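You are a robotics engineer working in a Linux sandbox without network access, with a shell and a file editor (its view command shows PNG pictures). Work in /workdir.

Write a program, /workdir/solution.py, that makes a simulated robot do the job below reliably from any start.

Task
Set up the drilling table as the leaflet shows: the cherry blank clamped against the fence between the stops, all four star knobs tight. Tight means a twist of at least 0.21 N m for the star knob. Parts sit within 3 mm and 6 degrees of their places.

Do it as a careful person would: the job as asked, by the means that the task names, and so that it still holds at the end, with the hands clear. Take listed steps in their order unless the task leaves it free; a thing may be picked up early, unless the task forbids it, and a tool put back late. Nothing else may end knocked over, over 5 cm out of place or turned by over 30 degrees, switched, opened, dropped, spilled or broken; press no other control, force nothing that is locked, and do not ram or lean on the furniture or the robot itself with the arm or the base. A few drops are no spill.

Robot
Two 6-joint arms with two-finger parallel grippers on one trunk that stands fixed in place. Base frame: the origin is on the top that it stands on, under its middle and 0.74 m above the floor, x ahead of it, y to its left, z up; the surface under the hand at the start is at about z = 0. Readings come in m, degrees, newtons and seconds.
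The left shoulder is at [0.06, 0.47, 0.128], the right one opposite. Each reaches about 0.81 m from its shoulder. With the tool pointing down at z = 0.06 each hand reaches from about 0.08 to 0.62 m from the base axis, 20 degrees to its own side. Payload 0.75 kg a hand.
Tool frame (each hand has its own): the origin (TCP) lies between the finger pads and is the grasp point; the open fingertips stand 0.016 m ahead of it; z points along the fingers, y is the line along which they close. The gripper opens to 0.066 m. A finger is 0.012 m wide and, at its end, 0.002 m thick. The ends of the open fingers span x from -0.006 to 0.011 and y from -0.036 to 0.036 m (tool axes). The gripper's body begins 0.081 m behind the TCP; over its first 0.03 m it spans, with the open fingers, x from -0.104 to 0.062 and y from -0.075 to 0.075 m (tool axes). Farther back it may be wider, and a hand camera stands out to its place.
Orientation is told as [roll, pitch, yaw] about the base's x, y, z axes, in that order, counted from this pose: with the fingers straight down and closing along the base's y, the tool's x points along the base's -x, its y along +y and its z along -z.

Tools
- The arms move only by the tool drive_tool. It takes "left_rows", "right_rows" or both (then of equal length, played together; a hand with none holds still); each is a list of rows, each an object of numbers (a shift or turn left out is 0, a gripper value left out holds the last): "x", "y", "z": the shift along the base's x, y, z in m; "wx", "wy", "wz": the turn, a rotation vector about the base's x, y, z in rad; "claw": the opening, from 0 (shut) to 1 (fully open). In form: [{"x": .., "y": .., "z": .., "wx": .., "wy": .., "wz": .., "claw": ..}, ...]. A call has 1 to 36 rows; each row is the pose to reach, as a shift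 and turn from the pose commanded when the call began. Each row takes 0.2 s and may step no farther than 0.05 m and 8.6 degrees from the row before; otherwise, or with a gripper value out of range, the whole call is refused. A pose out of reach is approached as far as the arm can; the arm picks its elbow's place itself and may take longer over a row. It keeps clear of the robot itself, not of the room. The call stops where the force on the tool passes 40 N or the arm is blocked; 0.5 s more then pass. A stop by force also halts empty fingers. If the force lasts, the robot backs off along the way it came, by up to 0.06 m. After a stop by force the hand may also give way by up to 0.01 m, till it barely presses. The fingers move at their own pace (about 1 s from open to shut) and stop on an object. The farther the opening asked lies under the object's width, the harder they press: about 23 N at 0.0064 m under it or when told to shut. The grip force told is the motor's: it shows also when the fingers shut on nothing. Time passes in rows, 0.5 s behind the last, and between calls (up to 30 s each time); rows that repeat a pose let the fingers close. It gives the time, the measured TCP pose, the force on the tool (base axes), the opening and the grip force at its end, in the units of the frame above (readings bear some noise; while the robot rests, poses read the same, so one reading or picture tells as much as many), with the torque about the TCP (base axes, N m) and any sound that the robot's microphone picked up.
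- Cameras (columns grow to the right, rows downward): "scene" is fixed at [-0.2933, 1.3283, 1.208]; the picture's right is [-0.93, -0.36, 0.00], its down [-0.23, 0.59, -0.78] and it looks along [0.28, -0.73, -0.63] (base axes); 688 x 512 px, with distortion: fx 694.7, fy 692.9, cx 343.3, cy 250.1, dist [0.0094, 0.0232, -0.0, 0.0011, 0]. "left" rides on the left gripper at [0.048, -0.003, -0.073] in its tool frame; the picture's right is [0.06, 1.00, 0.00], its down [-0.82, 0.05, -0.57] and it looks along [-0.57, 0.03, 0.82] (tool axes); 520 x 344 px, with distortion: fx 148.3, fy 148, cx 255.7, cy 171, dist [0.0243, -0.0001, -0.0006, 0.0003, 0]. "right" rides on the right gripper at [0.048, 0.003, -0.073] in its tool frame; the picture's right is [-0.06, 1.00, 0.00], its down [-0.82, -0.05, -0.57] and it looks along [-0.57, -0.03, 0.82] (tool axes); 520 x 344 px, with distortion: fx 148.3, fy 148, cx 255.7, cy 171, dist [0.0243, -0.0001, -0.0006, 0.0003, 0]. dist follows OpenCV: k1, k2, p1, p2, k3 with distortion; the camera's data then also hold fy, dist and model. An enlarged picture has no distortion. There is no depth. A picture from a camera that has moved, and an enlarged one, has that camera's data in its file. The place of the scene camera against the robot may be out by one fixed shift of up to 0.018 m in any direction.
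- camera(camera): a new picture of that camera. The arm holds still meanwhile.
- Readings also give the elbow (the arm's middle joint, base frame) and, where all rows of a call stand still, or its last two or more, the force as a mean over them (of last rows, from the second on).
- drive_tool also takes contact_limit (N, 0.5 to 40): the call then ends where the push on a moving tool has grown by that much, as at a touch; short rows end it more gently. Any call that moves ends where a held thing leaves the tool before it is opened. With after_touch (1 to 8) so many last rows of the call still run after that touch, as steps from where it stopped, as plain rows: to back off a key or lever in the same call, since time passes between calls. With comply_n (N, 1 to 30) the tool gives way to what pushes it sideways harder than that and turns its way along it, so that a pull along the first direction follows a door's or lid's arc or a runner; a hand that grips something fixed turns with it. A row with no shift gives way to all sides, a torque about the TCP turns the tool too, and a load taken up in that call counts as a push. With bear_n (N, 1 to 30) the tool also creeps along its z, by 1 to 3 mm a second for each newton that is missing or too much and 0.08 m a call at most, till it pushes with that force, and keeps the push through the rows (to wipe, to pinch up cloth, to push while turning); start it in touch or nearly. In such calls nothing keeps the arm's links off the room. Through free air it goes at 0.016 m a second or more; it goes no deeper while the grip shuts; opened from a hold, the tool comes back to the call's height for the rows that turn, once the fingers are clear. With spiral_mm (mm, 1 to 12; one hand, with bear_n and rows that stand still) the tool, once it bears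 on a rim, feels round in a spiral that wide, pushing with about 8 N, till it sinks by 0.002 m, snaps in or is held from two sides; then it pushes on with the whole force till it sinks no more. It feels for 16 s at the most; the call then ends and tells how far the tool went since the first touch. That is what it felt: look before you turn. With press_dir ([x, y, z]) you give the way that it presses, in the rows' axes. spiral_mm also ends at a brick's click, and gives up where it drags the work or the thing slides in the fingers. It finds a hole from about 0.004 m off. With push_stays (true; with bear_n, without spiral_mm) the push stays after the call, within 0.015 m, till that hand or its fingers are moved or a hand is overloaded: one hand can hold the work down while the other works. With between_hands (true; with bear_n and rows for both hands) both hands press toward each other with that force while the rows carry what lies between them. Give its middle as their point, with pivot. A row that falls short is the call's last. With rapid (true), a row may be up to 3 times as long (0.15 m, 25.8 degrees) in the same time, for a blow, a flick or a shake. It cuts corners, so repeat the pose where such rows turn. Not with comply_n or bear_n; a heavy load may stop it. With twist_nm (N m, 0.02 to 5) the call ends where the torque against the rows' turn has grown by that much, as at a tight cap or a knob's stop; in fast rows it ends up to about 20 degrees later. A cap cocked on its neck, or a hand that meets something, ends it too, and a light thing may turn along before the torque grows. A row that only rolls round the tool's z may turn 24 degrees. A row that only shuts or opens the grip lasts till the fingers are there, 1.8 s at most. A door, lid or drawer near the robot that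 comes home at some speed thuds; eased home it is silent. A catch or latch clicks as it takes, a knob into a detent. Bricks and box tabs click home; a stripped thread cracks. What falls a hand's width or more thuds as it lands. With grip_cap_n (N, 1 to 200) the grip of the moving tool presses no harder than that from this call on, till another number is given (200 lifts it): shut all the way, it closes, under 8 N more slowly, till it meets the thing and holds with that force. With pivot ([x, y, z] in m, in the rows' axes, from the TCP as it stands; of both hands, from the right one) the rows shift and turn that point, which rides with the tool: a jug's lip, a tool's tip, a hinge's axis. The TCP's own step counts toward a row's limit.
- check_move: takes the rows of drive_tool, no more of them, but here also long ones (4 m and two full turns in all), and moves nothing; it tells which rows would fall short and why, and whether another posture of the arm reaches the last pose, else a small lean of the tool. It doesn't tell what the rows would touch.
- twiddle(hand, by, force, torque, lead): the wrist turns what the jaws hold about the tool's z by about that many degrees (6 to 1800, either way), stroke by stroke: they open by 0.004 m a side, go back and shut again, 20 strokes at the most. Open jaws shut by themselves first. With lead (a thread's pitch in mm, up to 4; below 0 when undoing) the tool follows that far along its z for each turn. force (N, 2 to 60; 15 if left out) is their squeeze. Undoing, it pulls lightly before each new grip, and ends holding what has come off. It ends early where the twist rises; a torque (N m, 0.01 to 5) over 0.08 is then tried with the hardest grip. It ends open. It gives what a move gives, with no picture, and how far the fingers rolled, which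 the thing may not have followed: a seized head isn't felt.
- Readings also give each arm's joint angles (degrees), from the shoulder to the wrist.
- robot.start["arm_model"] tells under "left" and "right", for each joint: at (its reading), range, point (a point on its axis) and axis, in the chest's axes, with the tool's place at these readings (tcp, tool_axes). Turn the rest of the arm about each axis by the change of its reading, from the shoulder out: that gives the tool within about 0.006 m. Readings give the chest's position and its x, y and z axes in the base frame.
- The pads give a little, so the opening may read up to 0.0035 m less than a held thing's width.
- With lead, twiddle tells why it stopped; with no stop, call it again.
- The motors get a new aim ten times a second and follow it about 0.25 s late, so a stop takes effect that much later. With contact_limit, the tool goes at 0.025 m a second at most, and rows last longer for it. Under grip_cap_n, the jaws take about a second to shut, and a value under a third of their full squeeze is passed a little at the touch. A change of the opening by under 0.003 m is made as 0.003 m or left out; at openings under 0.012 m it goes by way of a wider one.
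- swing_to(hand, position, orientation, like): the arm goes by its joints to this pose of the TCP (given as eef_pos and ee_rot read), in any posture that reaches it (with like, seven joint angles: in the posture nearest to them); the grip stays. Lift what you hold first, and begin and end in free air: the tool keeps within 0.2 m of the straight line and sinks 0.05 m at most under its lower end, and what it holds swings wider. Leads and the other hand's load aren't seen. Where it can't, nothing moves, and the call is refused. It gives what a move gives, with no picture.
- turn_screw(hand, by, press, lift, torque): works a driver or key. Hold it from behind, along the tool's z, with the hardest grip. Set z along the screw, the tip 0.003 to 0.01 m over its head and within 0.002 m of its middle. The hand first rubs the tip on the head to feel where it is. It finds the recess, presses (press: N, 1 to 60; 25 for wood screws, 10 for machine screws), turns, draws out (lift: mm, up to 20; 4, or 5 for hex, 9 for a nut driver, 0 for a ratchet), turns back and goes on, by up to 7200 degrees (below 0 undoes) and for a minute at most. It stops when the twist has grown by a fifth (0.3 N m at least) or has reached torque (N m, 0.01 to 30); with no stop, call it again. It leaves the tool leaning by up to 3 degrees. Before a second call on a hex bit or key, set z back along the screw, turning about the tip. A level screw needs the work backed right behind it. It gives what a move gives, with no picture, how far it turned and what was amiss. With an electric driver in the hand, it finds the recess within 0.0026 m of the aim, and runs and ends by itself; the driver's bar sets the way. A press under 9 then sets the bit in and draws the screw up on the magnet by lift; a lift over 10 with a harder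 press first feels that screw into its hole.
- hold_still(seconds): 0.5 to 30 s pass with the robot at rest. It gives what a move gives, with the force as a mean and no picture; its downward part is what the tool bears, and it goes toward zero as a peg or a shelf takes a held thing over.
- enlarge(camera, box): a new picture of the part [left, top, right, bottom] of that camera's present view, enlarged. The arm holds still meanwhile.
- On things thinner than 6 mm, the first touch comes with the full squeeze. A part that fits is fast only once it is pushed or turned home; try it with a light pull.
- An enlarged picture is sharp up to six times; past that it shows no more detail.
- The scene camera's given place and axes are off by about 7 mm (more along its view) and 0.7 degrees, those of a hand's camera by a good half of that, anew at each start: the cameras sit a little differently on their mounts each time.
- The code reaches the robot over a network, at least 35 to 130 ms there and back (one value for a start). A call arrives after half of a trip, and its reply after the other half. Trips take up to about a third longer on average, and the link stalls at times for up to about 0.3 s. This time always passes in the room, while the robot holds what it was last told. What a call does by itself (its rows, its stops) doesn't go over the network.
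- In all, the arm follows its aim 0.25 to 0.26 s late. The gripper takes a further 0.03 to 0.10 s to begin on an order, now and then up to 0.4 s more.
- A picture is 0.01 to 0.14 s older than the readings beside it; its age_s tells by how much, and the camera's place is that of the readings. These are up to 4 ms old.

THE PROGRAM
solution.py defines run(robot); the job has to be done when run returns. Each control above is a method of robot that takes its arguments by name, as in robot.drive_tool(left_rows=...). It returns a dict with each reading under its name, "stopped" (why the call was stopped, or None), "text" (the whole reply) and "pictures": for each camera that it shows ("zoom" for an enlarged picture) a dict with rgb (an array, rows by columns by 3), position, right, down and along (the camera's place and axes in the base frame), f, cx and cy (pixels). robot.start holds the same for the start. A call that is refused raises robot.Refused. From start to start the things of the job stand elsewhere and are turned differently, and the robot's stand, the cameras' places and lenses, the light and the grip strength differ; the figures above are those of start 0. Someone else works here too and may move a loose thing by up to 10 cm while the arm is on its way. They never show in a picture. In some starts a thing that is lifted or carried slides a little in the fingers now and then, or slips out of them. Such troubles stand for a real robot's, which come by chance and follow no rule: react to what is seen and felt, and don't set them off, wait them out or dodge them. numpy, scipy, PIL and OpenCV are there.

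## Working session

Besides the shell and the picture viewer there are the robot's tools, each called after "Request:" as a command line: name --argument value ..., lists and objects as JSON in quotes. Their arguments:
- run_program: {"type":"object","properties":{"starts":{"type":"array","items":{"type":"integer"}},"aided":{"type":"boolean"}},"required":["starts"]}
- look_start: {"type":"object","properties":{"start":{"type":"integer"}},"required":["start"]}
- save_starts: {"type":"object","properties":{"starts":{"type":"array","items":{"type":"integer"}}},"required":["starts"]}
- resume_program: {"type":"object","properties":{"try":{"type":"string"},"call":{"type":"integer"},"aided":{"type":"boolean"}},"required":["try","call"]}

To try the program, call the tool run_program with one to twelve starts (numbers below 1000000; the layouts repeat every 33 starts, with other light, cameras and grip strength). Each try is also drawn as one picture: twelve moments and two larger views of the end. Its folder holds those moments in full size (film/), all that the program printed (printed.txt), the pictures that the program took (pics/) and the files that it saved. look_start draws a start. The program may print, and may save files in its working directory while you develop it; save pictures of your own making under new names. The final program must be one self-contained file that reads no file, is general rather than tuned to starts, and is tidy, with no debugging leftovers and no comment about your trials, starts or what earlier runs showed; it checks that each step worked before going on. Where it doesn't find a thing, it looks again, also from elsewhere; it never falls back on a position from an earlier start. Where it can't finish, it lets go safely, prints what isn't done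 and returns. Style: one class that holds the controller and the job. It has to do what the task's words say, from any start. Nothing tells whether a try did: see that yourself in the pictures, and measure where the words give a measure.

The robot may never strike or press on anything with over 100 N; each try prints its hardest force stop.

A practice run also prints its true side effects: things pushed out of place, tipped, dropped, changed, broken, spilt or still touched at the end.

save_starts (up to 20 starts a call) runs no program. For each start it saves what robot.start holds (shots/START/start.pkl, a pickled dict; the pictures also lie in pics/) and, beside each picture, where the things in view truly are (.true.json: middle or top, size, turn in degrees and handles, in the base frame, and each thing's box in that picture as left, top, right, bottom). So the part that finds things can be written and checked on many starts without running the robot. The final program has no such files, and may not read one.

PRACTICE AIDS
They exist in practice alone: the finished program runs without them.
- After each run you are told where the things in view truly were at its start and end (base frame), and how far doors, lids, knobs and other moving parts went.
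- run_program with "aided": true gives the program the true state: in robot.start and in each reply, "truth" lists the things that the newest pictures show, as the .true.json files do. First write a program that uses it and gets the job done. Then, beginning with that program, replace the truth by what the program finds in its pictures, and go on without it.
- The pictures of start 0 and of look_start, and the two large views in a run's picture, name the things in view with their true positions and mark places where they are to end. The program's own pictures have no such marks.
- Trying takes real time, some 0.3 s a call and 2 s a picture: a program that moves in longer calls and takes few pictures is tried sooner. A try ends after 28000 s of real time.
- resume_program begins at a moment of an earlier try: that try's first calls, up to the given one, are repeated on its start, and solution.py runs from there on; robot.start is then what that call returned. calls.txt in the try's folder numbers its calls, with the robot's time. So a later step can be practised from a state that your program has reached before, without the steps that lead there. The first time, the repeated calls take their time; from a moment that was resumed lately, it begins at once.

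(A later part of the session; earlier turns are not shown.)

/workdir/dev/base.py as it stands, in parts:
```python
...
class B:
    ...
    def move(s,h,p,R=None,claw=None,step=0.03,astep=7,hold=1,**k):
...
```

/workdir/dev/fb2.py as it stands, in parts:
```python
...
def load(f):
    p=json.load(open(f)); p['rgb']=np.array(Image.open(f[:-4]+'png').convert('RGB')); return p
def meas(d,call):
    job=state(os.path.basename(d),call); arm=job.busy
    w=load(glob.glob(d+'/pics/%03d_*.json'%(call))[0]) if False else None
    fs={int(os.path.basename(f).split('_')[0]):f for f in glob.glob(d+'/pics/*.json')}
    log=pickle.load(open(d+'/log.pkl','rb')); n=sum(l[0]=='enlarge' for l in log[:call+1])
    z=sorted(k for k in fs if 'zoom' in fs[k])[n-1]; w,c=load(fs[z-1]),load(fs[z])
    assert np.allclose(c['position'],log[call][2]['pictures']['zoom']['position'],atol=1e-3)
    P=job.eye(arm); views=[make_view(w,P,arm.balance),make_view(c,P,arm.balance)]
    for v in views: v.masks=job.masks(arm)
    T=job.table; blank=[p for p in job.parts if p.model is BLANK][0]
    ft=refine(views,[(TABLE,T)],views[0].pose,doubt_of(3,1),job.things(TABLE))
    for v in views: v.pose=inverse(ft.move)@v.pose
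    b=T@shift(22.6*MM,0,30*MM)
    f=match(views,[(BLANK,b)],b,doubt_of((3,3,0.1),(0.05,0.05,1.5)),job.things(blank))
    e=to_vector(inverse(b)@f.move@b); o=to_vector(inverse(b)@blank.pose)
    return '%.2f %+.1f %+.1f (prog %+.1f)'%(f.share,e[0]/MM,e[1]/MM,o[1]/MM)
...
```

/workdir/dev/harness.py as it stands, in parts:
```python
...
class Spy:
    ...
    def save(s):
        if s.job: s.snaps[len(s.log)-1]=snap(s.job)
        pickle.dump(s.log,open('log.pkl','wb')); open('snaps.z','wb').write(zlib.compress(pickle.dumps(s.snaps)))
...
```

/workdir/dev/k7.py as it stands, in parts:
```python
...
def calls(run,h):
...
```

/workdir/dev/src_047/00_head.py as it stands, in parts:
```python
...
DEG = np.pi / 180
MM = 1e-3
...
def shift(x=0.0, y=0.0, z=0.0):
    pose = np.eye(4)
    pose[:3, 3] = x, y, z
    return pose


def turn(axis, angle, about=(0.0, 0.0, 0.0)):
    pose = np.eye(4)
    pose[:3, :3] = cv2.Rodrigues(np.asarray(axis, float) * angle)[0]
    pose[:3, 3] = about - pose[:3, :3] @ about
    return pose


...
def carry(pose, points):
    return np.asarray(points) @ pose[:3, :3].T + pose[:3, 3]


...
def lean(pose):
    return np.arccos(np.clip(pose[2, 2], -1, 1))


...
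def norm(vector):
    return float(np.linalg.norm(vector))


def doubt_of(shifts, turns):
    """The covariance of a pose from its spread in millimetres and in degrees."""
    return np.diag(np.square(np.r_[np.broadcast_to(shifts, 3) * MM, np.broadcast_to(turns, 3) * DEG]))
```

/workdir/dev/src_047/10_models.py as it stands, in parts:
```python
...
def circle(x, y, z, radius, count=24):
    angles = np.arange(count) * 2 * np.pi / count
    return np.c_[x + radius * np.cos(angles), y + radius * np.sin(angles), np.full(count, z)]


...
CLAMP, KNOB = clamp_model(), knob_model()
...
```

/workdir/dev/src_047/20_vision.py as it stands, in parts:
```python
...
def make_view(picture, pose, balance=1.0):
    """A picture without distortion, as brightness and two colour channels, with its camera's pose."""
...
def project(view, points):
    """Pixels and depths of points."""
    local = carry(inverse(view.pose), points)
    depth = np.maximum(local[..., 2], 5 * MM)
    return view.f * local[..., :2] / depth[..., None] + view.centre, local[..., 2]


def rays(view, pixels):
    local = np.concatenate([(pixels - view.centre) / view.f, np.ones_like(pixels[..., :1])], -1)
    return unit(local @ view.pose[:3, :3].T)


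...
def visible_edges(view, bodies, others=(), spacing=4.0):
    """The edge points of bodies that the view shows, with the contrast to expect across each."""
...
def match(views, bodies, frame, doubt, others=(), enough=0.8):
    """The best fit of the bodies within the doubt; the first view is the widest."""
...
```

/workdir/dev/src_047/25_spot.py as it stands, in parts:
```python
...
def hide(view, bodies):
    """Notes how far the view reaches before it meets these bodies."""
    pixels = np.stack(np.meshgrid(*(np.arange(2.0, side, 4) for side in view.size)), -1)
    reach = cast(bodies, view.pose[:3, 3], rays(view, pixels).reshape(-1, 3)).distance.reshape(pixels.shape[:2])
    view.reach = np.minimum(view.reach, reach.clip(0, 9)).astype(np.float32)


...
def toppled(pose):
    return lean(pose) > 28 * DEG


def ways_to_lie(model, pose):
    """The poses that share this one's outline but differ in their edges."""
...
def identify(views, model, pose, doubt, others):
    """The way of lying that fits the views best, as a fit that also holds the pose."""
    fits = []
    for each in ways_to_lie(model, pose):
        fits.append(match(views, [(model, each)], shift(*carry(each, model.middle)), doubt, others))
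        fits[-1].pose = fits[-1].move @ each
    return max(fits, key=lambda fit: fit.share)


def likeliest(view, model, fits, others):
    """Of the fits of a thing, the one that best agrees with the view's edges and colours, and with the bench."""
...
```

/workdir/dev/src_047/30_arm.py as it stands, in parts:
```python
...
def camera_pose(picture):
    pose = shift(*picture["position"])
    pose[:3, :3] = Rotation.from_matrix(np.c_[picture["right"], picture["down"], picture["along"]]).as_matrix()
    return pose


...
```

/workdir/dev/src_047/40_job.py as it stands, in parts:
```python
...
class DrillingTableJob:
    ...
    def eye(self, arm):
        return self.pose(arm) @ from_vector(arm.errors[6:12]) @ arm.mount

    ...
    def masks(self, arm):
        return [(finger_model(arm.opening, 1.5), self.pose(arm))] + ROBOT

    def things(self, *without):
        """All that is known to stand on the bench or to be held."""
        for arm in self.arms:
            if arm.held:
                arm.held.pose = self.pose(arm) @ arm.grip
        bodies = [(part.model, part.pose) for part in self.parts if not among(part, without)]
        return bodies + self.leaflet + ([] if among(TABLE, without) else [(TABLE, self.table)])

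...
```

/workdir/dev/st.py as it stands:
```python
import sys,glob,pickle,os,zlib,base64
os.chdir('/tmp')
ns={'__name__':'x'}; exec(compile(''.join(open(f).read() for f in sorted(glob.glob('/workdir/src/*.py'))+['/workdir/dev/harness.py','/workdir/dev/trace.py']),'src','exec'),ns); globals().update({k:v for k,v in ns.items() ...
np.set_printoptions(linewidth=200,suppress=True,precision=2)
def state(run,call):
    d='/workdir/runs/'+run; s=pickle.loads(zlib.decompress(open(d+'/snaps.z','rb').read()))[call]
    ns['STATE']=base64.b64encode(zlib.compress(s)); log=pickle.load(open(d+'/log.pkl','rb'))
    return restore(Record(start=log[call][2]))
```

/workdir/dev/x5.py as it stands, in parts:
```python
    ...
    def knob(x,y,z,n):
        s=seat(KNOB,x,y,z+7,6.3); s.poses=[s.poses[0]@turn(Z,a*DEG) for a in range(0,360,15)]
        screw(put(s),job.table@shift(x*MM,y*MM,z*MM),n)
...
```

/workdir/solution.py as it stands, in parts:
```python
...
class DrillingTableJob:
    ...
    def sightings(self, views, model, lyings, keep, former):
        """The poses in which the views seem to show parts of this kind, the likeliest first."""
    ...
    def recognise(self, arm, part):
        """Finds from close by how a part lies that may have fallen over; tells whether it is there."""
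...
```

View /workdir/v/sweeps_049.png

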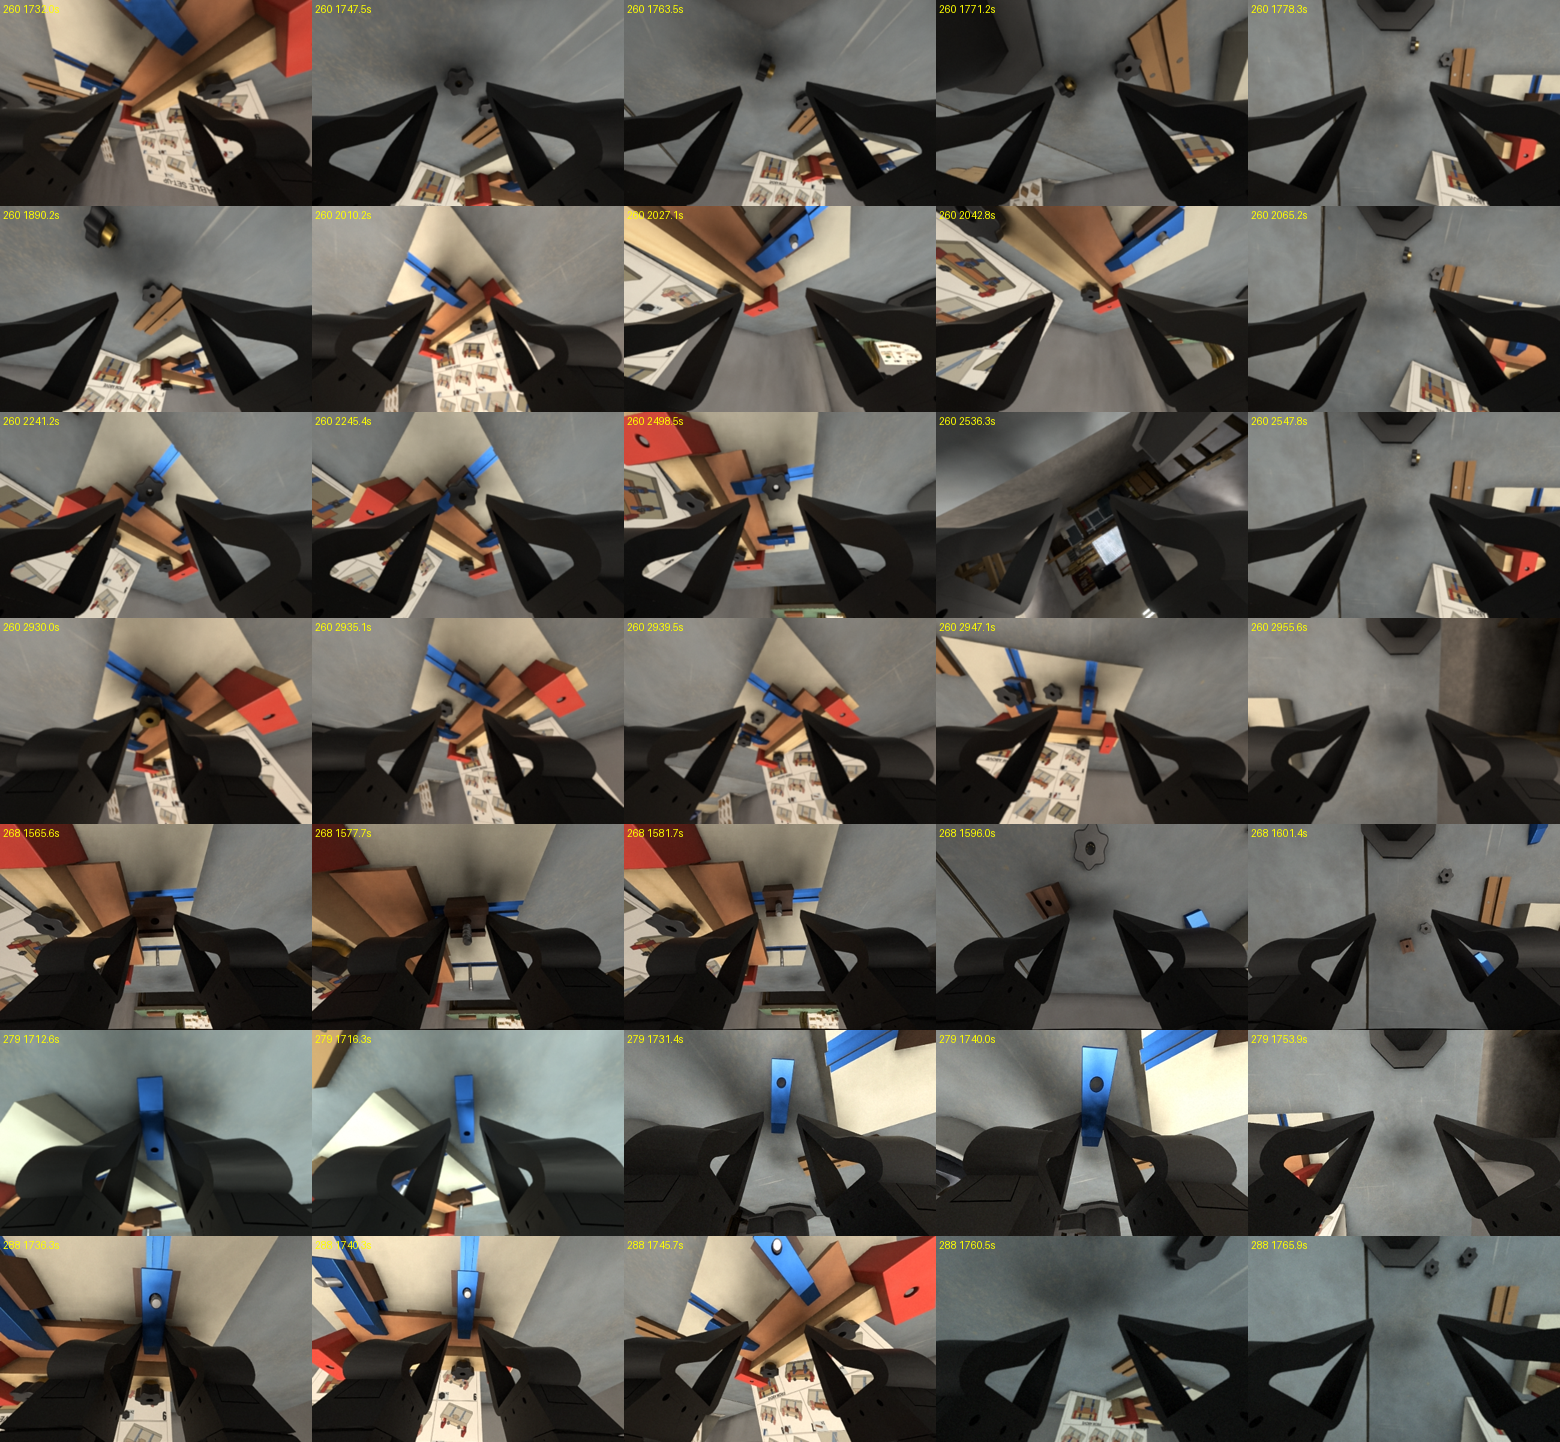

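View /workdir/runs/049_start260/film.png

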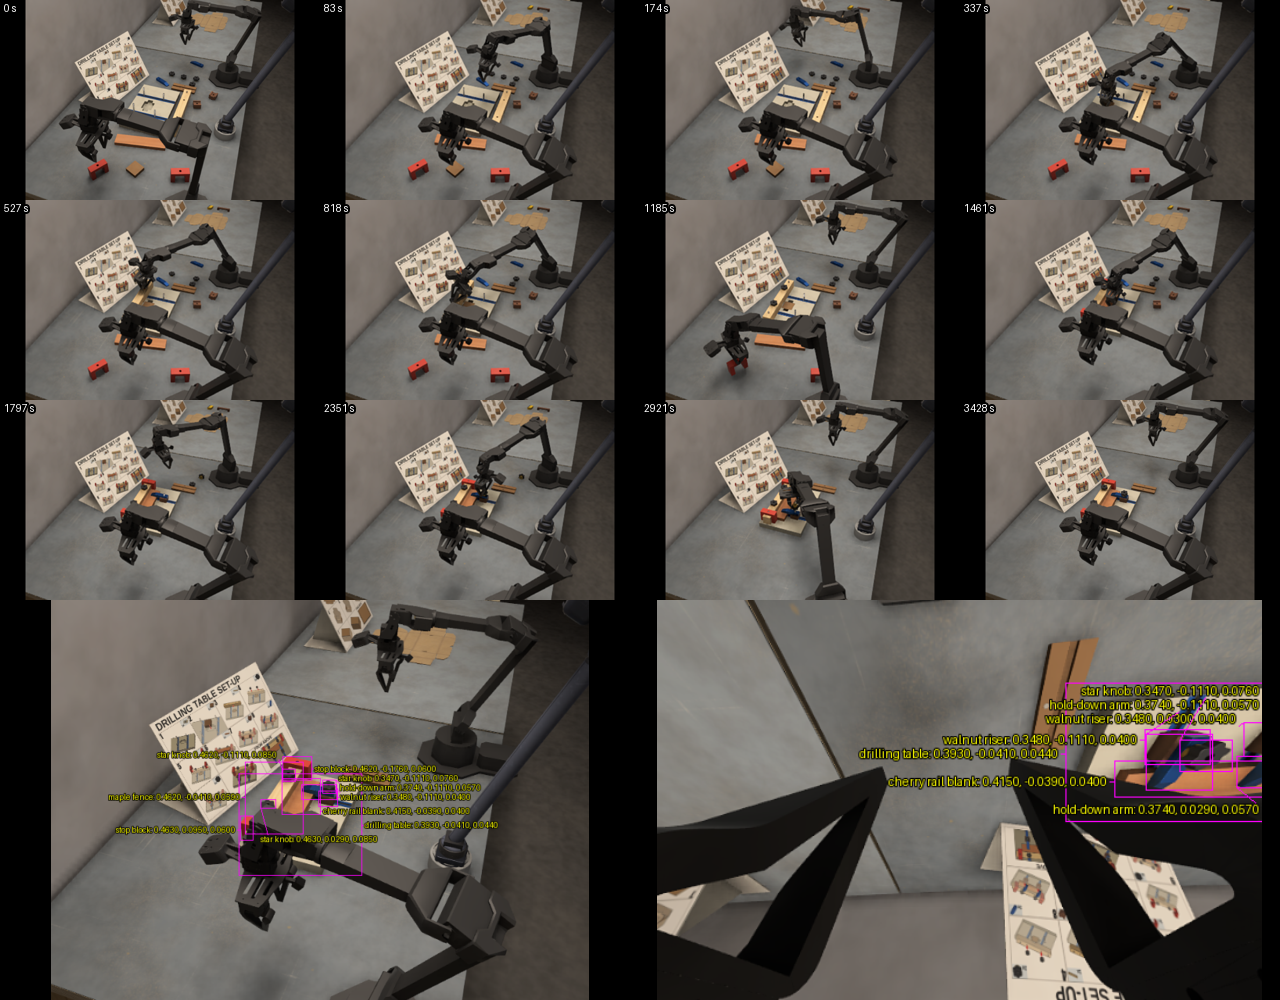

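```bash
cd /workdir && python3 - <<'E'
import glob,os,json
from PIL import Image,ImageDraw
d='runs/049_start260'
L=[l.split() for l in open(d+'/calls.txt')]
pics=[f for f in sorted(glob.glob(d+'/pics/*.png'),key=lambda f:int(os.path.basename(f).split('_')[0])) if not os.path.basename(f).startswith('000')]
shots=[l for l in L if l[3] in('camera','enlarge')]
sel=[]
for l,f in zip(shots,pics):
    t=float(l[1])
    if l[3]=='camera' and (2490<t<2556 or 2640<t<2945):
        j=json.load(open(f[:-3]+'json')); print(l[0],t,os.path.basename(f),j['position'],j['along']); sel.append((t,f))
print([' '.join(l) for l in L if 2495<float(l[1])<2550])
sel=sel[:30]
W,H=260,172
im=Image.new('RGB',(6*W,-(-len(sel)//6)*H))
for i,(t,f) in enumerate(sel):
    im.paste(Image.open(f).convert('RGB').resize((W,H)),(i%6*W,i//6*H)); ImageDraw.Draw(im).text((i%6*W+3,i//6*H+3),str(t),fill='yellow')
im.save('v/k260.png')
E
```

```text
1056 2498.5 1119_right.png [0.3455, -0.1539, 0.206] [0.0922, 0.5448, -0.8335]
1065 2536.3 1128_right.png [0.0072, -0.2962, 0.0795] [-0.9591, -0.1888, -0.2106]
1069 2547.8 1132_right.png [0.3292, -0.4465, 0.2882] [0.1191, -0.0627, -0.9909]
1071 2552.4 1134_right.png [0.2009, -0.2441, 0.2861] [0.1111, 0.0616, -0.9919]
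1116 2705.1 1180_right.png [0.1448, -0.3704, 0.2051] [0.5246, -0.4454, -0.7256]
1130 2743.2 1194_right.png [0.2171, -0.2866, 0.0928] [0.0212, -0.982, -0.1879]
1134 2776.9 1199_right.png [0.2183, -0.2751, 0.0835] [0.0167, -0.998, -0.0597]
1140 2787.5 1205_right.png [0.2199, -0.2855, 0.0706] [0.0213, -0.9984, -0.0521]
1144 2802.8 1209_right.png [0.2065, 0.0504, 0.1167] [0.1051, -0.001, -0.9945]
1150 2810.8 1215_right.png [0.209, 0.0502, 0.1156] [0.0986, 0.016, -0.995]
1159 2825.6 1224_right.png [0.2098, 0.0482, 0.1076] [0.0809, 0.0065, -0.9967]
1163 2829.1 1228_right.png [0.2101, 0.0473, 0.1401] [0.0848, 0.0049, -0.9964]
1166 2837.9 1231_right.png [0.2076, -0.0285, 0.147] [0.2144, 0.5932, -0.776]
1172 2855.7 1237_left.png [0.2045, 0.09, 0.1296] [0.2666, -0.553, -0.7894]
1178 2864.4 1243_left.png [0.2077, 0.0891, 0.1269] [0.243, -0.542, -0.8044]
1181 2869.1 1246_left.png [0.3147, 0.0598, 0.1878] [0.3898, -0.4626, -0.7963]
1184 2871.7 1249_left.png [0.3202, 0.0571, 0.1839] [0.3476, -0.4371, -0.8296]
1189 2879.2 1254_left.png [0.3182, 0.0591, 0.1731] [0.3538, -0.4431, -0.8238]
1194 2884.1 1259_left.png [0.3177, 0.0603, 0.2121] [0.3541, -0.4495, -0.8201]
1197 2888.8 1262_left.png [0.2989, 0.1006, 0.2148] [0.3483, -0.5802, -0.7363]
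1202 2899.1 1267_left.png [0.2938, 0.014, 0.1903] [0.618, 0.1398, -0.7737]
1208 2908.7 1273_left.png [0.2947, 0.0142, 0.1886] [0.6031, 0.1298, -0.787]
1211 2915.3 1276_left.png [0.3154, 0.0771, 0.1794] [0.3601, -0.6403, -0.6784]
1214 2918.0 1279_left.png [0.315, 0.0786, 0.1744] [0.363, -0.6553, -0.6624]
1221 2930.0 1287_left.png [0.3167, 0.0785, 0.1651] [0.3629, -0.6622, -0.6555]
1226 2935.1 1292_left.png [0.3177, 0.0779, 0.1965] [0.3609, -0.6679, -0.6509]
1229 2939.5 1295_left.png [0.3002, 0.0967, 0.228] [0.3494, -0.5778, -0.7375]
['1053 2495.1 s drive_tool', '1054 2496.1 s drive_tool', '1055 2498.5 s drive_tool', '1056 2498.5 s camera', '1057 2498.6 s enlarge', '1058 2528.6 s check_move', '1059 2528.8 s check_move', '1060 2528.9 s check_move', '1061 2528.9 s check_move', '1062 2529.1 s check_move', '1063 2529.2 s check_move', '1064 2536.3 s drive_tool', '1065 2536.3 s camera', '1066 2536.4 s enlarge', '1067 2545.2 s drive_tool', '1068 2547.7 s drive_tool', '1069 2547.8 s camera']
```

View /workdir/v/k260.png

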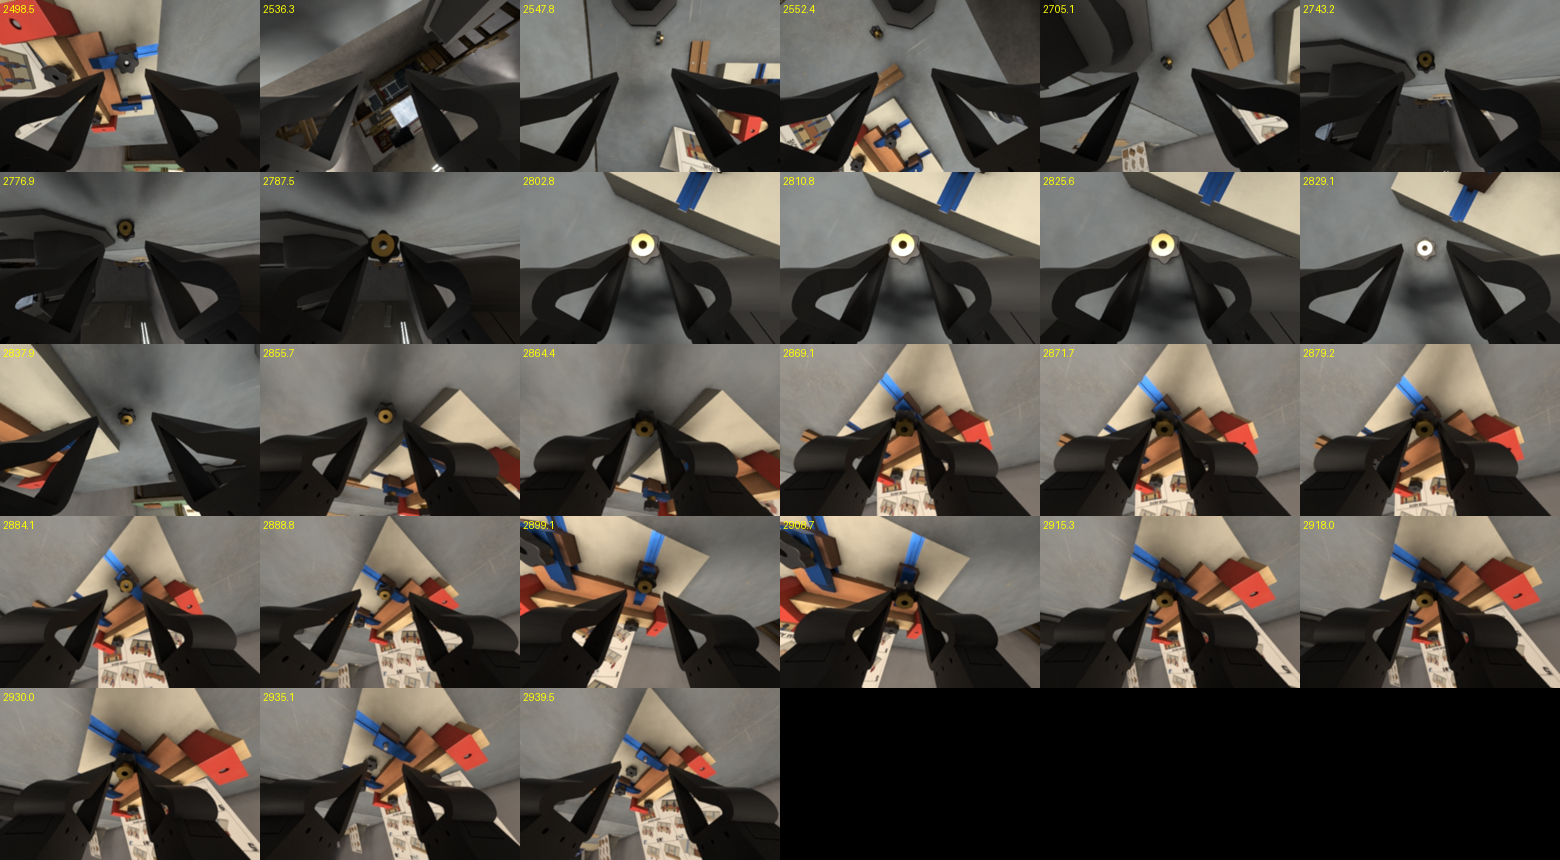

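```bash
cd /workdir && cat > dev/kf.py <<'E'
import sys,glob,json,os
sys.path.insert(0,'/workdir/dev')
from st import *
from PIL import Image
def load(f):
    p=json.load(open(f)); p['rgb']=np.array(Image.open(f[:-4]+'png').convert('RGB')); return p
d='/workdir/runs/049_start260/pics/'
def views(n,h='right'):
    w,c=load(d+'%d_%s.json'%(n,h)),load(d+'%d_zoom.json'%(n+1)); P=camera_pose(w)
    return [make_view(w,P),make_view(c,P)]
for n,px in ((1194,(251,121)),(1199,(251,112))):
    V=views(n); eye=V[0].pose[:3,3]; r=rays(V[0],np.array([px],float))[0]
    best=[]
    for dist in np.arange(0.11,0.19,0.01):
        for roll in (0,30):
            pose=shift(*(eye+r*dist))@turn(Z,-np.pi/2)@turn(Y,np.pi/2)@turn(Z,roll*DEG)@shift(*-KNOB.middle)
            f=match(V,[(KNOB,pose)],shift(*carry(pose,KNOB.middle)),doubt_of(5,6),[]); best.append((f.share,dist,roll,f.move@pose))
    s,dist,roll,pose=max(best,key=lambda b:b[0])
    print(n,'hub toward the camera: share %.2f'%s,dist,roll,carry(pose,KNOB.middle)/MM,'axis',pose[:3,2])
    lift=shift(z=0.017-carry(pose,KNOB.middle)[2]); pose=lift@pose
    for v in V: v.pose=lift@v.pose
    fits=[]
    for each in ways_to_lie(KNOB,pose):
        f=match(V,[(KNOB,each)],shift(*carry(each,KNOB.middle)),doubt_of((4,4,2),(1.5,1.5,4)),[]); f.pose=f.move@each; fits.append(f)
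    print('  shares by yaw',np.round([f.share for f in fits],2),'by edges',np.argmax([f.share for f in fits])*45,'by colour too',[i*45 for i,f in enumerate(fits) if f is likeliest(V[0],KNOB,fits,[])])
E
timeout 250 python3 dev/kf.py; python3 - <<'E'
import glob,os
from PIL import Image
z=sorted(glob.glob('/workdir/runs/049_start260/pics/*.png'),key=lambda f:int(os.path.basename(f).split('_')[0]))
d='/workdir/runs/049_start260/pics/'
fs=[d+'1181_zoom.png',d+'1195_zoom.png',d+'1200_zoom.png',d+'1232_zoom.png',z[-3],z[-1]]
im=Image.new('RGB',(1260,560))
for i,f in enumerate(fs): im.paste(Image.open(f).convert('RGB').resize((420,280)),(i%3*420,i//3*280))
im.save('/workdir/v/k260b.png')
E
```

```text
1194 hub toward the camera: share 0.44 0.13999999999999999 0 [ 217.44 -408.19   26.64] axis [ 0.06 -1.   -0.02]
  shares by yaw [0.43 0.2  0.12 0.25 0.51 0.17 0.22 0.2 ] by edges 180 by colour too [0]
1199 hub toward the camera: share 0.43 0.12 0 [ 218.16 -403.06   25.2 ] axis [ 0.05 -0.97 -0.23]
  shares by yaw [0.39 0.2  0.2  0.23 0.26 0.13 0.16 0.18] by edges 0 by colour too [0]
```

View /workdir/v/k260b.png

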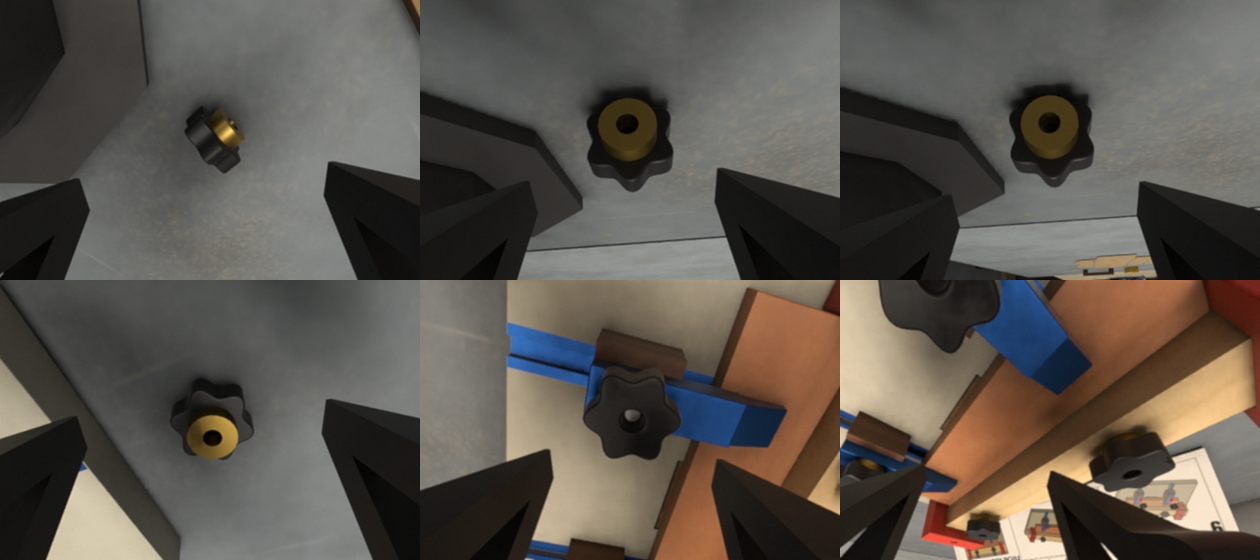

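```bash
cd /workdir && python3 - <<'E'
s=open('dev/kf.py').read()
s=s.replace("for dist in np.arange(0.11,0.19,0.01):","for dist,tilt in product((0.12,0.14,0.16),(54,70,90)):").replace("turn(Y,np.pi/2)","turn(Y,tilt*DEG)").replace("lift=shift(z=0.017-carry(pose,KNOB.middle)[2])","lift=shift(z=-carry(pose,KNOB.corners)[:,2].min())")
open('dev/kf.py','w').write(s)
E
timeout 250 python3 dev/kf.py; grep -a -E "recognise .*star knob lean ([3-9][0-9]|1[0-9][0-9]) " runs/*/trace.txt | cut -c1-130; echo; grep -a -E "examine .*star knob" runs/*/trace.txt | awk '{n=NF; if (($(n-1)>28||$(n-1)<-28||$(n-2)>28||$(n-2)<-28)) print}' | cut -c1-140
```

```text
1194 hub toward the camera: share 0.44 0.14 0 [ 217.44 -408.34   26.58] axis [ 0.06 -1.   -0.02]
  shares by yaw [0.43 0.17 0.23 0.25 0.51 0.22 0.16 0.17] by edges 180 by colour too [0]
1199 hub toward the camera: share 0.43 0.12 0 [ 218.16 -403.06   25.2 ] axis [ 0.05 -0.97 -0.23]
  shares by yaw [0.39 0.2  0.2  0.23 0.26 0.13 0.16 0.18] by edges 0 by colour too [0]
runs/032_start0/trace.txt:    recognise 1359-1360 True star knob lean 89 at [228. 159.  18.]
runs/032_start8/trace.txt:    recognise 1538-1539 True star knob lean 90 at [325.  50.  47.]
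runs/032_start8/trace.txt:    recognise 1635-1636 False star knob lean 90 at [ 261. -239.   18.]
runs/032_start8/trace.txt:    recognise 1638-1639 True star knob lean 89 at [ 261. -243.   15.]
runs/034_start102/trace.txt:    recognise 1107-1108 True star knob lean 90 at [225. -30.  19.]
runs/034_start109/trace.txt:     recognise 362-363 True star knob lean 54 at [ 147. -312.   16.]
runs/038_start132/trace.txt:    recognise 445-446 True star knob lean 61 at [458. 127.  98.]
runs/038_start132/trace.txt:     recognise 461-462 True star knob lean 60 at [466. 132.  95.]

runs/032_start0/trace.txt:   examine 1273-1274 True star knob 0.63 -96.3 -309.7 16.9 116.9 16.0 -120.5
runs/032_start0/trace.txt:   examine 1332-1333 True star knob 0.62 -34.3 -285.2 32.1 -131.9 96.7 25.8
runs/032_start0/trace.txt:   examine 1363-1364 True star knob 0.56 -164.9 83.1 18.2 -69.9 70.0 68.6
runs/032_start8/trace.txt:   examine 1510-1511 True star knob 0.49 33.2 -201.0 22.7 -71.5 -165.2 1.4
runs/032_start8/trace.txt:   examine 1543-1544 True star knob 0.60 -66.2 -12.4 46.4 -67.7 -68.4 -68.6
runs/032_start8/trace.txt:   examine 1612-1613 True star knob 0.46 -121.3 -291.5 22.5 173.2 -38.3 0.5
runs/032_start8/trace.txt:   examine 1642-1643 True star knob 0.59 -123.3 -306.2 18.6 -68.0 -71.0 -67.0
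runs/032_start9/trace.txt:   examine 1749-1750 True star knob 0.53 67.4 -237.4 26.2 -159.2 -76.3 3.5
runs/034_start102/trace.txt:   examine 1084-1085 True star knob 0.44 -298.0 -345.2 23.1 102.1 -146.9 -0.9
runs/034_start102/trace.txt:   examine 1112-1113 True star knob 0.54 -165.0 -96.9 18.0 -70.0 69.5 69.0
runs/034_start109/trace.txt:   examine 1067-1068 True star knob 0.62 -242.5 -314.0 11.9 70.3 19.3 -133.8
runs/038_start132/trace.txt:   examine 450-451 True star knob 0.62 70.1 66.0 86.5 31.7 53.1 -53.4
```

```bash
cd /workdir && cat > dev/kg.py <<'E'
import sys,glob,json,os,re
sys.path.insert(0,'/workdir/dev')
from st import *
from PIL import Image
from multiprocessing import Pool
def load(f):
    p=json.load(open(f)); p['rgb']=np.array(Image.open(f[:-4]+'png').convert('RGB')); return p
cases=[('032_start0',1274,'e'),('032_start0',1333,'e'),('032_start0',1364,'e'),('032_start8',1511,'e'),('032_start8',1544,'e'),('032_start8',1613,'e'),('032_start8',1643,'e'),('032_start9',1750,'e'),('034_start102',1085,'e'),('034_start102',1113,'e'),('034_start109',1068,'e'),('038_start132',451,'e'),
('032_start0',1360,'r'),('032_start8',1539,'r'),('032_start8',1639,'r'),('034_start102',1108,'r'),('034_start109',363,'r'),('038_start132',446,'r')]
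def one(case):
    run,call,kind=case; d='/workdir/runs/'+run
    job=state(run,call+1); arm=job.busy; before=state(run,call); arm0=[a for a in before.arms if a.name==arm.name][0]
    log=pickle.load(open(d+'/log.pkl','rb')); n=sum(l[0]=='enlarge' for l in log[:call+1])
    fs={int(os.path.basename(f).split('_')[0]):f for f in glob.glob(d+'/pics/*.json')}
    z=sorted(k for k in fs if 'zoom' in fs[k])[n-1]; w,c=load(fs[z-1]),load(fs[z])
    arm=[a for a in job.arms if a.name in fs[z-1]][0]; job=state(run,call); arm=[a for a in job.arms if a.name==arm.name][0]
    P=job.eye(arm); V=[make_view(w,P,arm.balance),make_view(c,P,arm.balance)]
    for v in V: v.masks=job.masks(arm)
    ks=[p for p in job.parts if p.model is KNOB and not p.fitted]
    part=min(ks,key=lambda p:norm(project(V[1],carry(p.pose,KNOB.middle)[None])[0][0]-V[1].size/2)) if ks else None
    if part is None or not toppled(part.pose): return '%s %d no fallen knob'%(run,call),None
    others=job.things(part); fits=[]
    for each in ways_to_lie(KNOB,part.pose):
        f=match(V,[(KNOB,each)],shift(*carry(each,KNOB.middle)),doubt_of((4,4,2),(1.5,1.5,4)),others); f.pose=f.move@each; fits.append(f)
    a=int(np.argmax([f.share for f in fits])); b=[i for i,f in enumerate(fits) if f is likeliest(V[0],KNOB,fits,others)][0]
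    im=np.ascontiguousarray(np.clip(V[1].rgb*1.4,0,255).astype(np.uint8))
    for p in visible_edges(V[1],[(KNOB,fits[b].pose)],others).pixels: cv2.circle(im,tuple(int(x) for x in p),1,(0,255,0),-1)
    cv2.putText(im,'%s %d'%(run,call),(5,25),0,0.8,(255,255,0),2)
    return '%s %d %s lean %.0f %s edges %d colour %d'%(run,call,kind,lean(part.pose)/DEG,np.round([f.share for f in fits],2),a,b),cv2.resize(im,(330,220))
with Pool(2) as p: R=p.map(one,cases)
for t,_ in R: print(t)
ims=[i for _,i in R if i is not None]; ims+=[ims[0]*0]*(-len(ims)%4)
Image.fromarray(np.vstack([np.hstack(ims[i:i+4]) for i in range(0,len(ims),4)])).save('/workdir/v/kg.png')
E
timeout 280 python3 dev/kg.py
```

```text
multiprocessing.pool.RemoteTraceback: 
"""
Traceback (most recent call last):
  File "/workdir/dev/kg.py", line 12, in one
    job=state(run,call+1); arm=job.busy; before=state(run,call); arm0=[a for a in before.arms if a.name==arm.name][0]
                                                                                                         ^^^^^^^^
AttributeError: 'NoneType' object has no attribute 'name'
"""

The above exception was the direct cause of the following exception:

Traceback (most recent call last):
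  File "/workdir/dev/kg.py", line 30, in <module>
    with Pool(2) as p: R=p.map(one,cases)
                         ~~~~~^^^^^^^^^^^
AttributeError: 'NoneType' object has no attribute 'name'
```

View /workdir/v/kg.png

```text
The path /workdir/v/kg.png does not exist. Please provide a valid path.
```

```bash
cd /workdir && python3 - <<'E'
s=open('dev/kg.py').read()
s=s.replace("job=state(run,call+1); arm=job.busy; before=state(run,call); arm0=[a for a in before.arms if a.name==arm.name][0]","job=state(run,call)")
s=s.replace("def one(case):\n","def one(case):\n    try: return one_(case)\n    except Exception as e: return '%s %r'%(case,e),None\ndef one_(case):\n")
open('dev/kg.py','w').write(s)
E
timeout 280 python3 dev/kg.py
```

```text
032_start0 1274 e lean 88 [0.64 0.16 0.26 0.13 0.22 0.13 0.25 0.2 ] edges 0 colour 0
032_start0 1333 e lean 157 [0.62 0.42 0.27 0.26] edges 0 colour 0
032_start0 1364 e lean 91 [0.56 0.15 0.14 0.15 0.41 0.14 0.15 0.15] edges 0 colour 0
032_start8 1511 e lean 179 [0.5  0.49 0.4  0.48] edges 0 colour 0
032_start8 1544 e lean 89 [0.64 0.19 0.23 0.22 0.45 0.23 0.29 0.14] edges 0 colour 0
032_start8 1613 e lean 177 [0.46 0.46 0.42 0.44] edges 1 colour 1
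032_start8 1643 e lean 91 [0.58 0.16 0.14 0.14 0.42 0.14 0.22 0.09] edges 0 colour 0
032_start9 1750 e lean 176 [0.52 0.53 0.31 0.4 ] edges 1 colour 1
034_start102 1085 e lean 179 [0.44 0.43 0.19 0.44] edges 0 colour 0
034_start102 1113 e lean 91 [0.54 0.11 0.15 0.12 0.36 0.12 0.14 0.11] edges 0 colour 0
034_start109 1068 e lean 55 [0.62 0.18 0.13 0.14 0.22 0.11 0.11 0.13] edges 0 colour 0
038_start132 451 e lean 59 [0.65 0.23 0.17 0.16 0.1  0.21 0.22 0.24] edges 0 colour 0
032_start0 1360 r lean 89 [0.68 0.24 0.19 0.14 0.46 0.18 0.23 0.21] edges 0 colour 0
032_start8 1539 r lean 90 [0.6  0.31 0.23 0.27 0.59 0.3  0.25 0.3 ] edges 0 colour 0
032_start8 1639 r lean 89 [0.63 0.18 0.13 0.18 0.43 0.19 0.26 0.25] edges 0 colour 0
034_start102 1108 r lean 90 [0.55 0.24 0.33 0.2  0.17 0.25 0.24 0.23] edges 0 colour 0
034_start109 363 r lean 54 [0.61 0.25 0.21 0.22 0.18 0.38 0.13 0.25] edges 0 colour 0
038_start132 446 r lean 61 [0.51 0.17 0.21 0.25 0.24 0.19 0.21 0.2 ] edges 0 colour 0
```

View /workdir/v/kg.png

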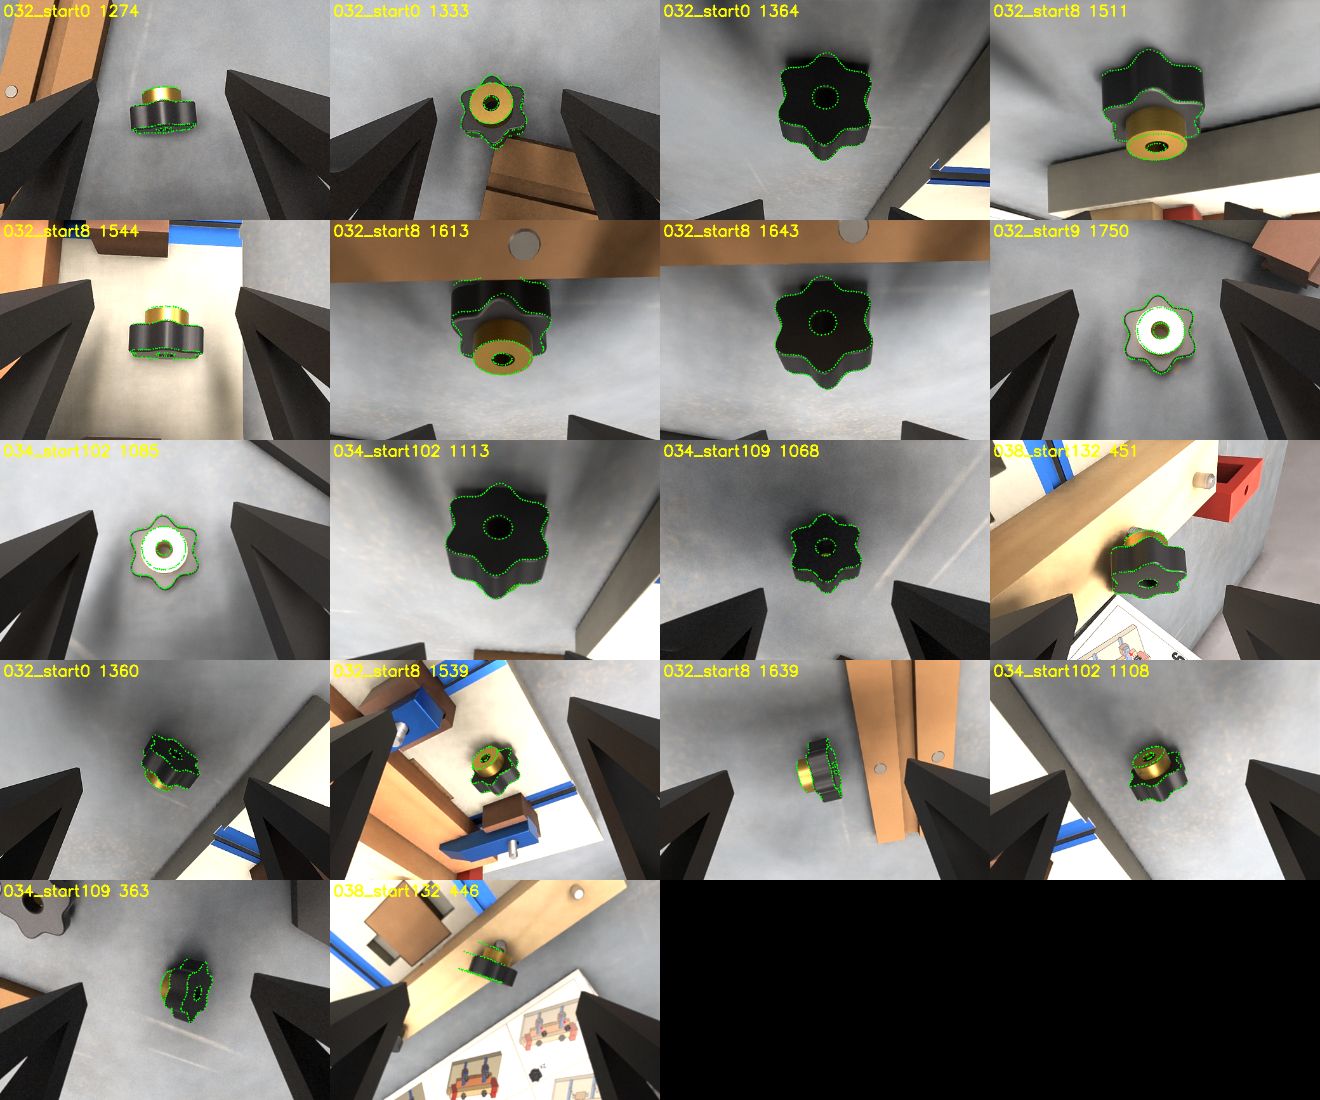

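```bash
cd /workdir && cp solution.py dev/solution_049.py && python3 - <<'E'
p='src/25_spot.py'
import glob
for p in glob.glob('src/*.py'):
    s=open(p).read()
    old="""        fits[-1].pose = fits[-1].move @ each
    return max(fits, key=lambda fit: fit.share)
"""
    if old in s:
        s=s.replace(old,"""        fits[-1].pose = fits[-1].move @ each
    if model is KNOB and toppled(pose):     # its two faces have much the same edges, but only one shows brass
        return likeliest(views[0], model, fits, others)
    return max(fits, key=lambda fit: fit.share)
"""); open(p,'w').write(s); print('edited',p)
E
./mk.sh && python3 dev/lint.py && diff dev/solution_049.py solution.py
cat > dev/kh.py <<'E'
import sys,glob,json,os,re,time
sys.path.insert(0,'/workdir/dev')
from st import *
from PIL import Image
from multiprocessing import Pool
def load(f):
    p=json.load(open(f)); p['rgb']=np.array(Image.open(f[:-4]+'png').convert('RGB')); return p
def view_at(run,call,log,files):
    n=sum(l[0] in('camera','enlarge') for l in log[:call+1]); job=state(run,call-1); arm=[a for a in job.arms if a.name==log[call][1]['camera']][0]
    v=make_view(load(files[n-1]),job.eye(arm),arm.balance); v.masks=job.masks(arm); return v,arm
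def one(case):
    run,call,kind=case; d='/workdir/runs/'+run; log=pickle.load(open(d+'/log.pkl','rb')); t=time.process_time()
    files=[f for f in sorted(glob.glob(d+'/pics/*.json'),key=lambda f:int(os.path.basename(f).split('_')[0])) if not os.path.basename(f).startswith('000')]
    if kind=='r':
        job=state(run,call); (w,arm),(c,_)=view_at(run,call-1,log,files),view_at(run,call,log,files); arm=[a for a in job.arms if a.name==arm.name][0]
        w.pose=c.pose=job.eye(arm); job.views_of=lambda *a:[w,c]
        part=min([p for p in job.parts if p.model is KNOB and not p.fitted],key=lambda p:norm(project(c,carry(p.pose,KNOB.middle)[None])[0][0]-c.size/2)); was=part.pose
        ok=job.recognise(arm,part)
        return '%s recognise %s lean %.0f axis change %.0f deg  %.0fs'%(case,ok,lean(part.pose)/DEG,np.degrees(np.arccos(np.clip(was[:3,2]@part.pose[:3,2],-1,1))),time.process_time()-t)
    calls=[]
    for k in range(call,len(log)):
        if log[k][0]=='camera': calls.append(k)
        if len(calls)==18: break
    V=[view_at(run,k,log,files)[0] for k in calls]; job=state(run,calls[-1]-1); job.parts=[p for p in job.parts if p.fitted or p.model is not KNOB]
    for v in V: hide(v,v.masks+job.things())
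    P=job.sightings(V,KNOB,KNOB.lyings,6,[])
    return '%s sightings %s %.0fs'%(case,[((carry(p,KNOB.middle)/MM).round().astype(int).tolist(),round(lean(p)/DEG)) for p in P[:8]],time.process_time()-t)
cases=[('032_start0',1360,'r'),('032_start8',1539,'r'),('032_start8',1639,'r'),('034_start102',1108,'r'),('034_start109',363,'r')]
for run in ('034_start102','034_start109'):
    cases+=[(run,int(m),'s') for m in re.findall(r'survey (\d+)-\d+ .*knob@',open('/workdir/runs/'+run+'/trace.txt',errors='ignore').read())][:1]
with Pool(2) as p:
    for o in p.imap(one,cases): print(o,flush=True)
E
grep -a -E "survey .*knob@" runs/034_start10[29]/trace.txt | cut -c1-150; timeout 200 python3 dev/kh.py
```

```text
edited src/25_spot.py
unused ['__init__', '_']
undefined set()
1879 lines; longest 120
703a704,705
>     if model is KNOB and toppled(pose):     # its two faces have much the same edges, but only one shows brass
>         return likeliest(views[0], model, fits, others)
runs/034_start102/trace.txt:  survey 414-460 ['blank', 'block', 'block', 'arm', 'arm', 'riser', 'riser@21', 'knob@178', 'knob', 'knob']
('032_start0', 1360, 'r') recognise True lean 89 axis change 0 deg  13s
('032_start8', 1539, 'r') recognise True lean 90 axis change 0 deg  19s
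('032_start8', 1639, 'r') recognise True lean 89 axis change 0 deg  15s
('034_start102', 1108, 'r') recognise True lean 90 axis change 0 deg  16s
('034_start109', 363, 'r') recognise True lean 53 axis change 1 deg  12s
('034_start102', 414, 's') sightings [([87, -284, 12], 180), ([233, -368, 12], 0), ([302, -286, 11], 0), ([90, -284, 11], 0), ([88, -283, 18], 53), ([-118, -409, 13], 54), ([219, 404, 20], 90), ([235, 359, 19], 91)] 22s
```

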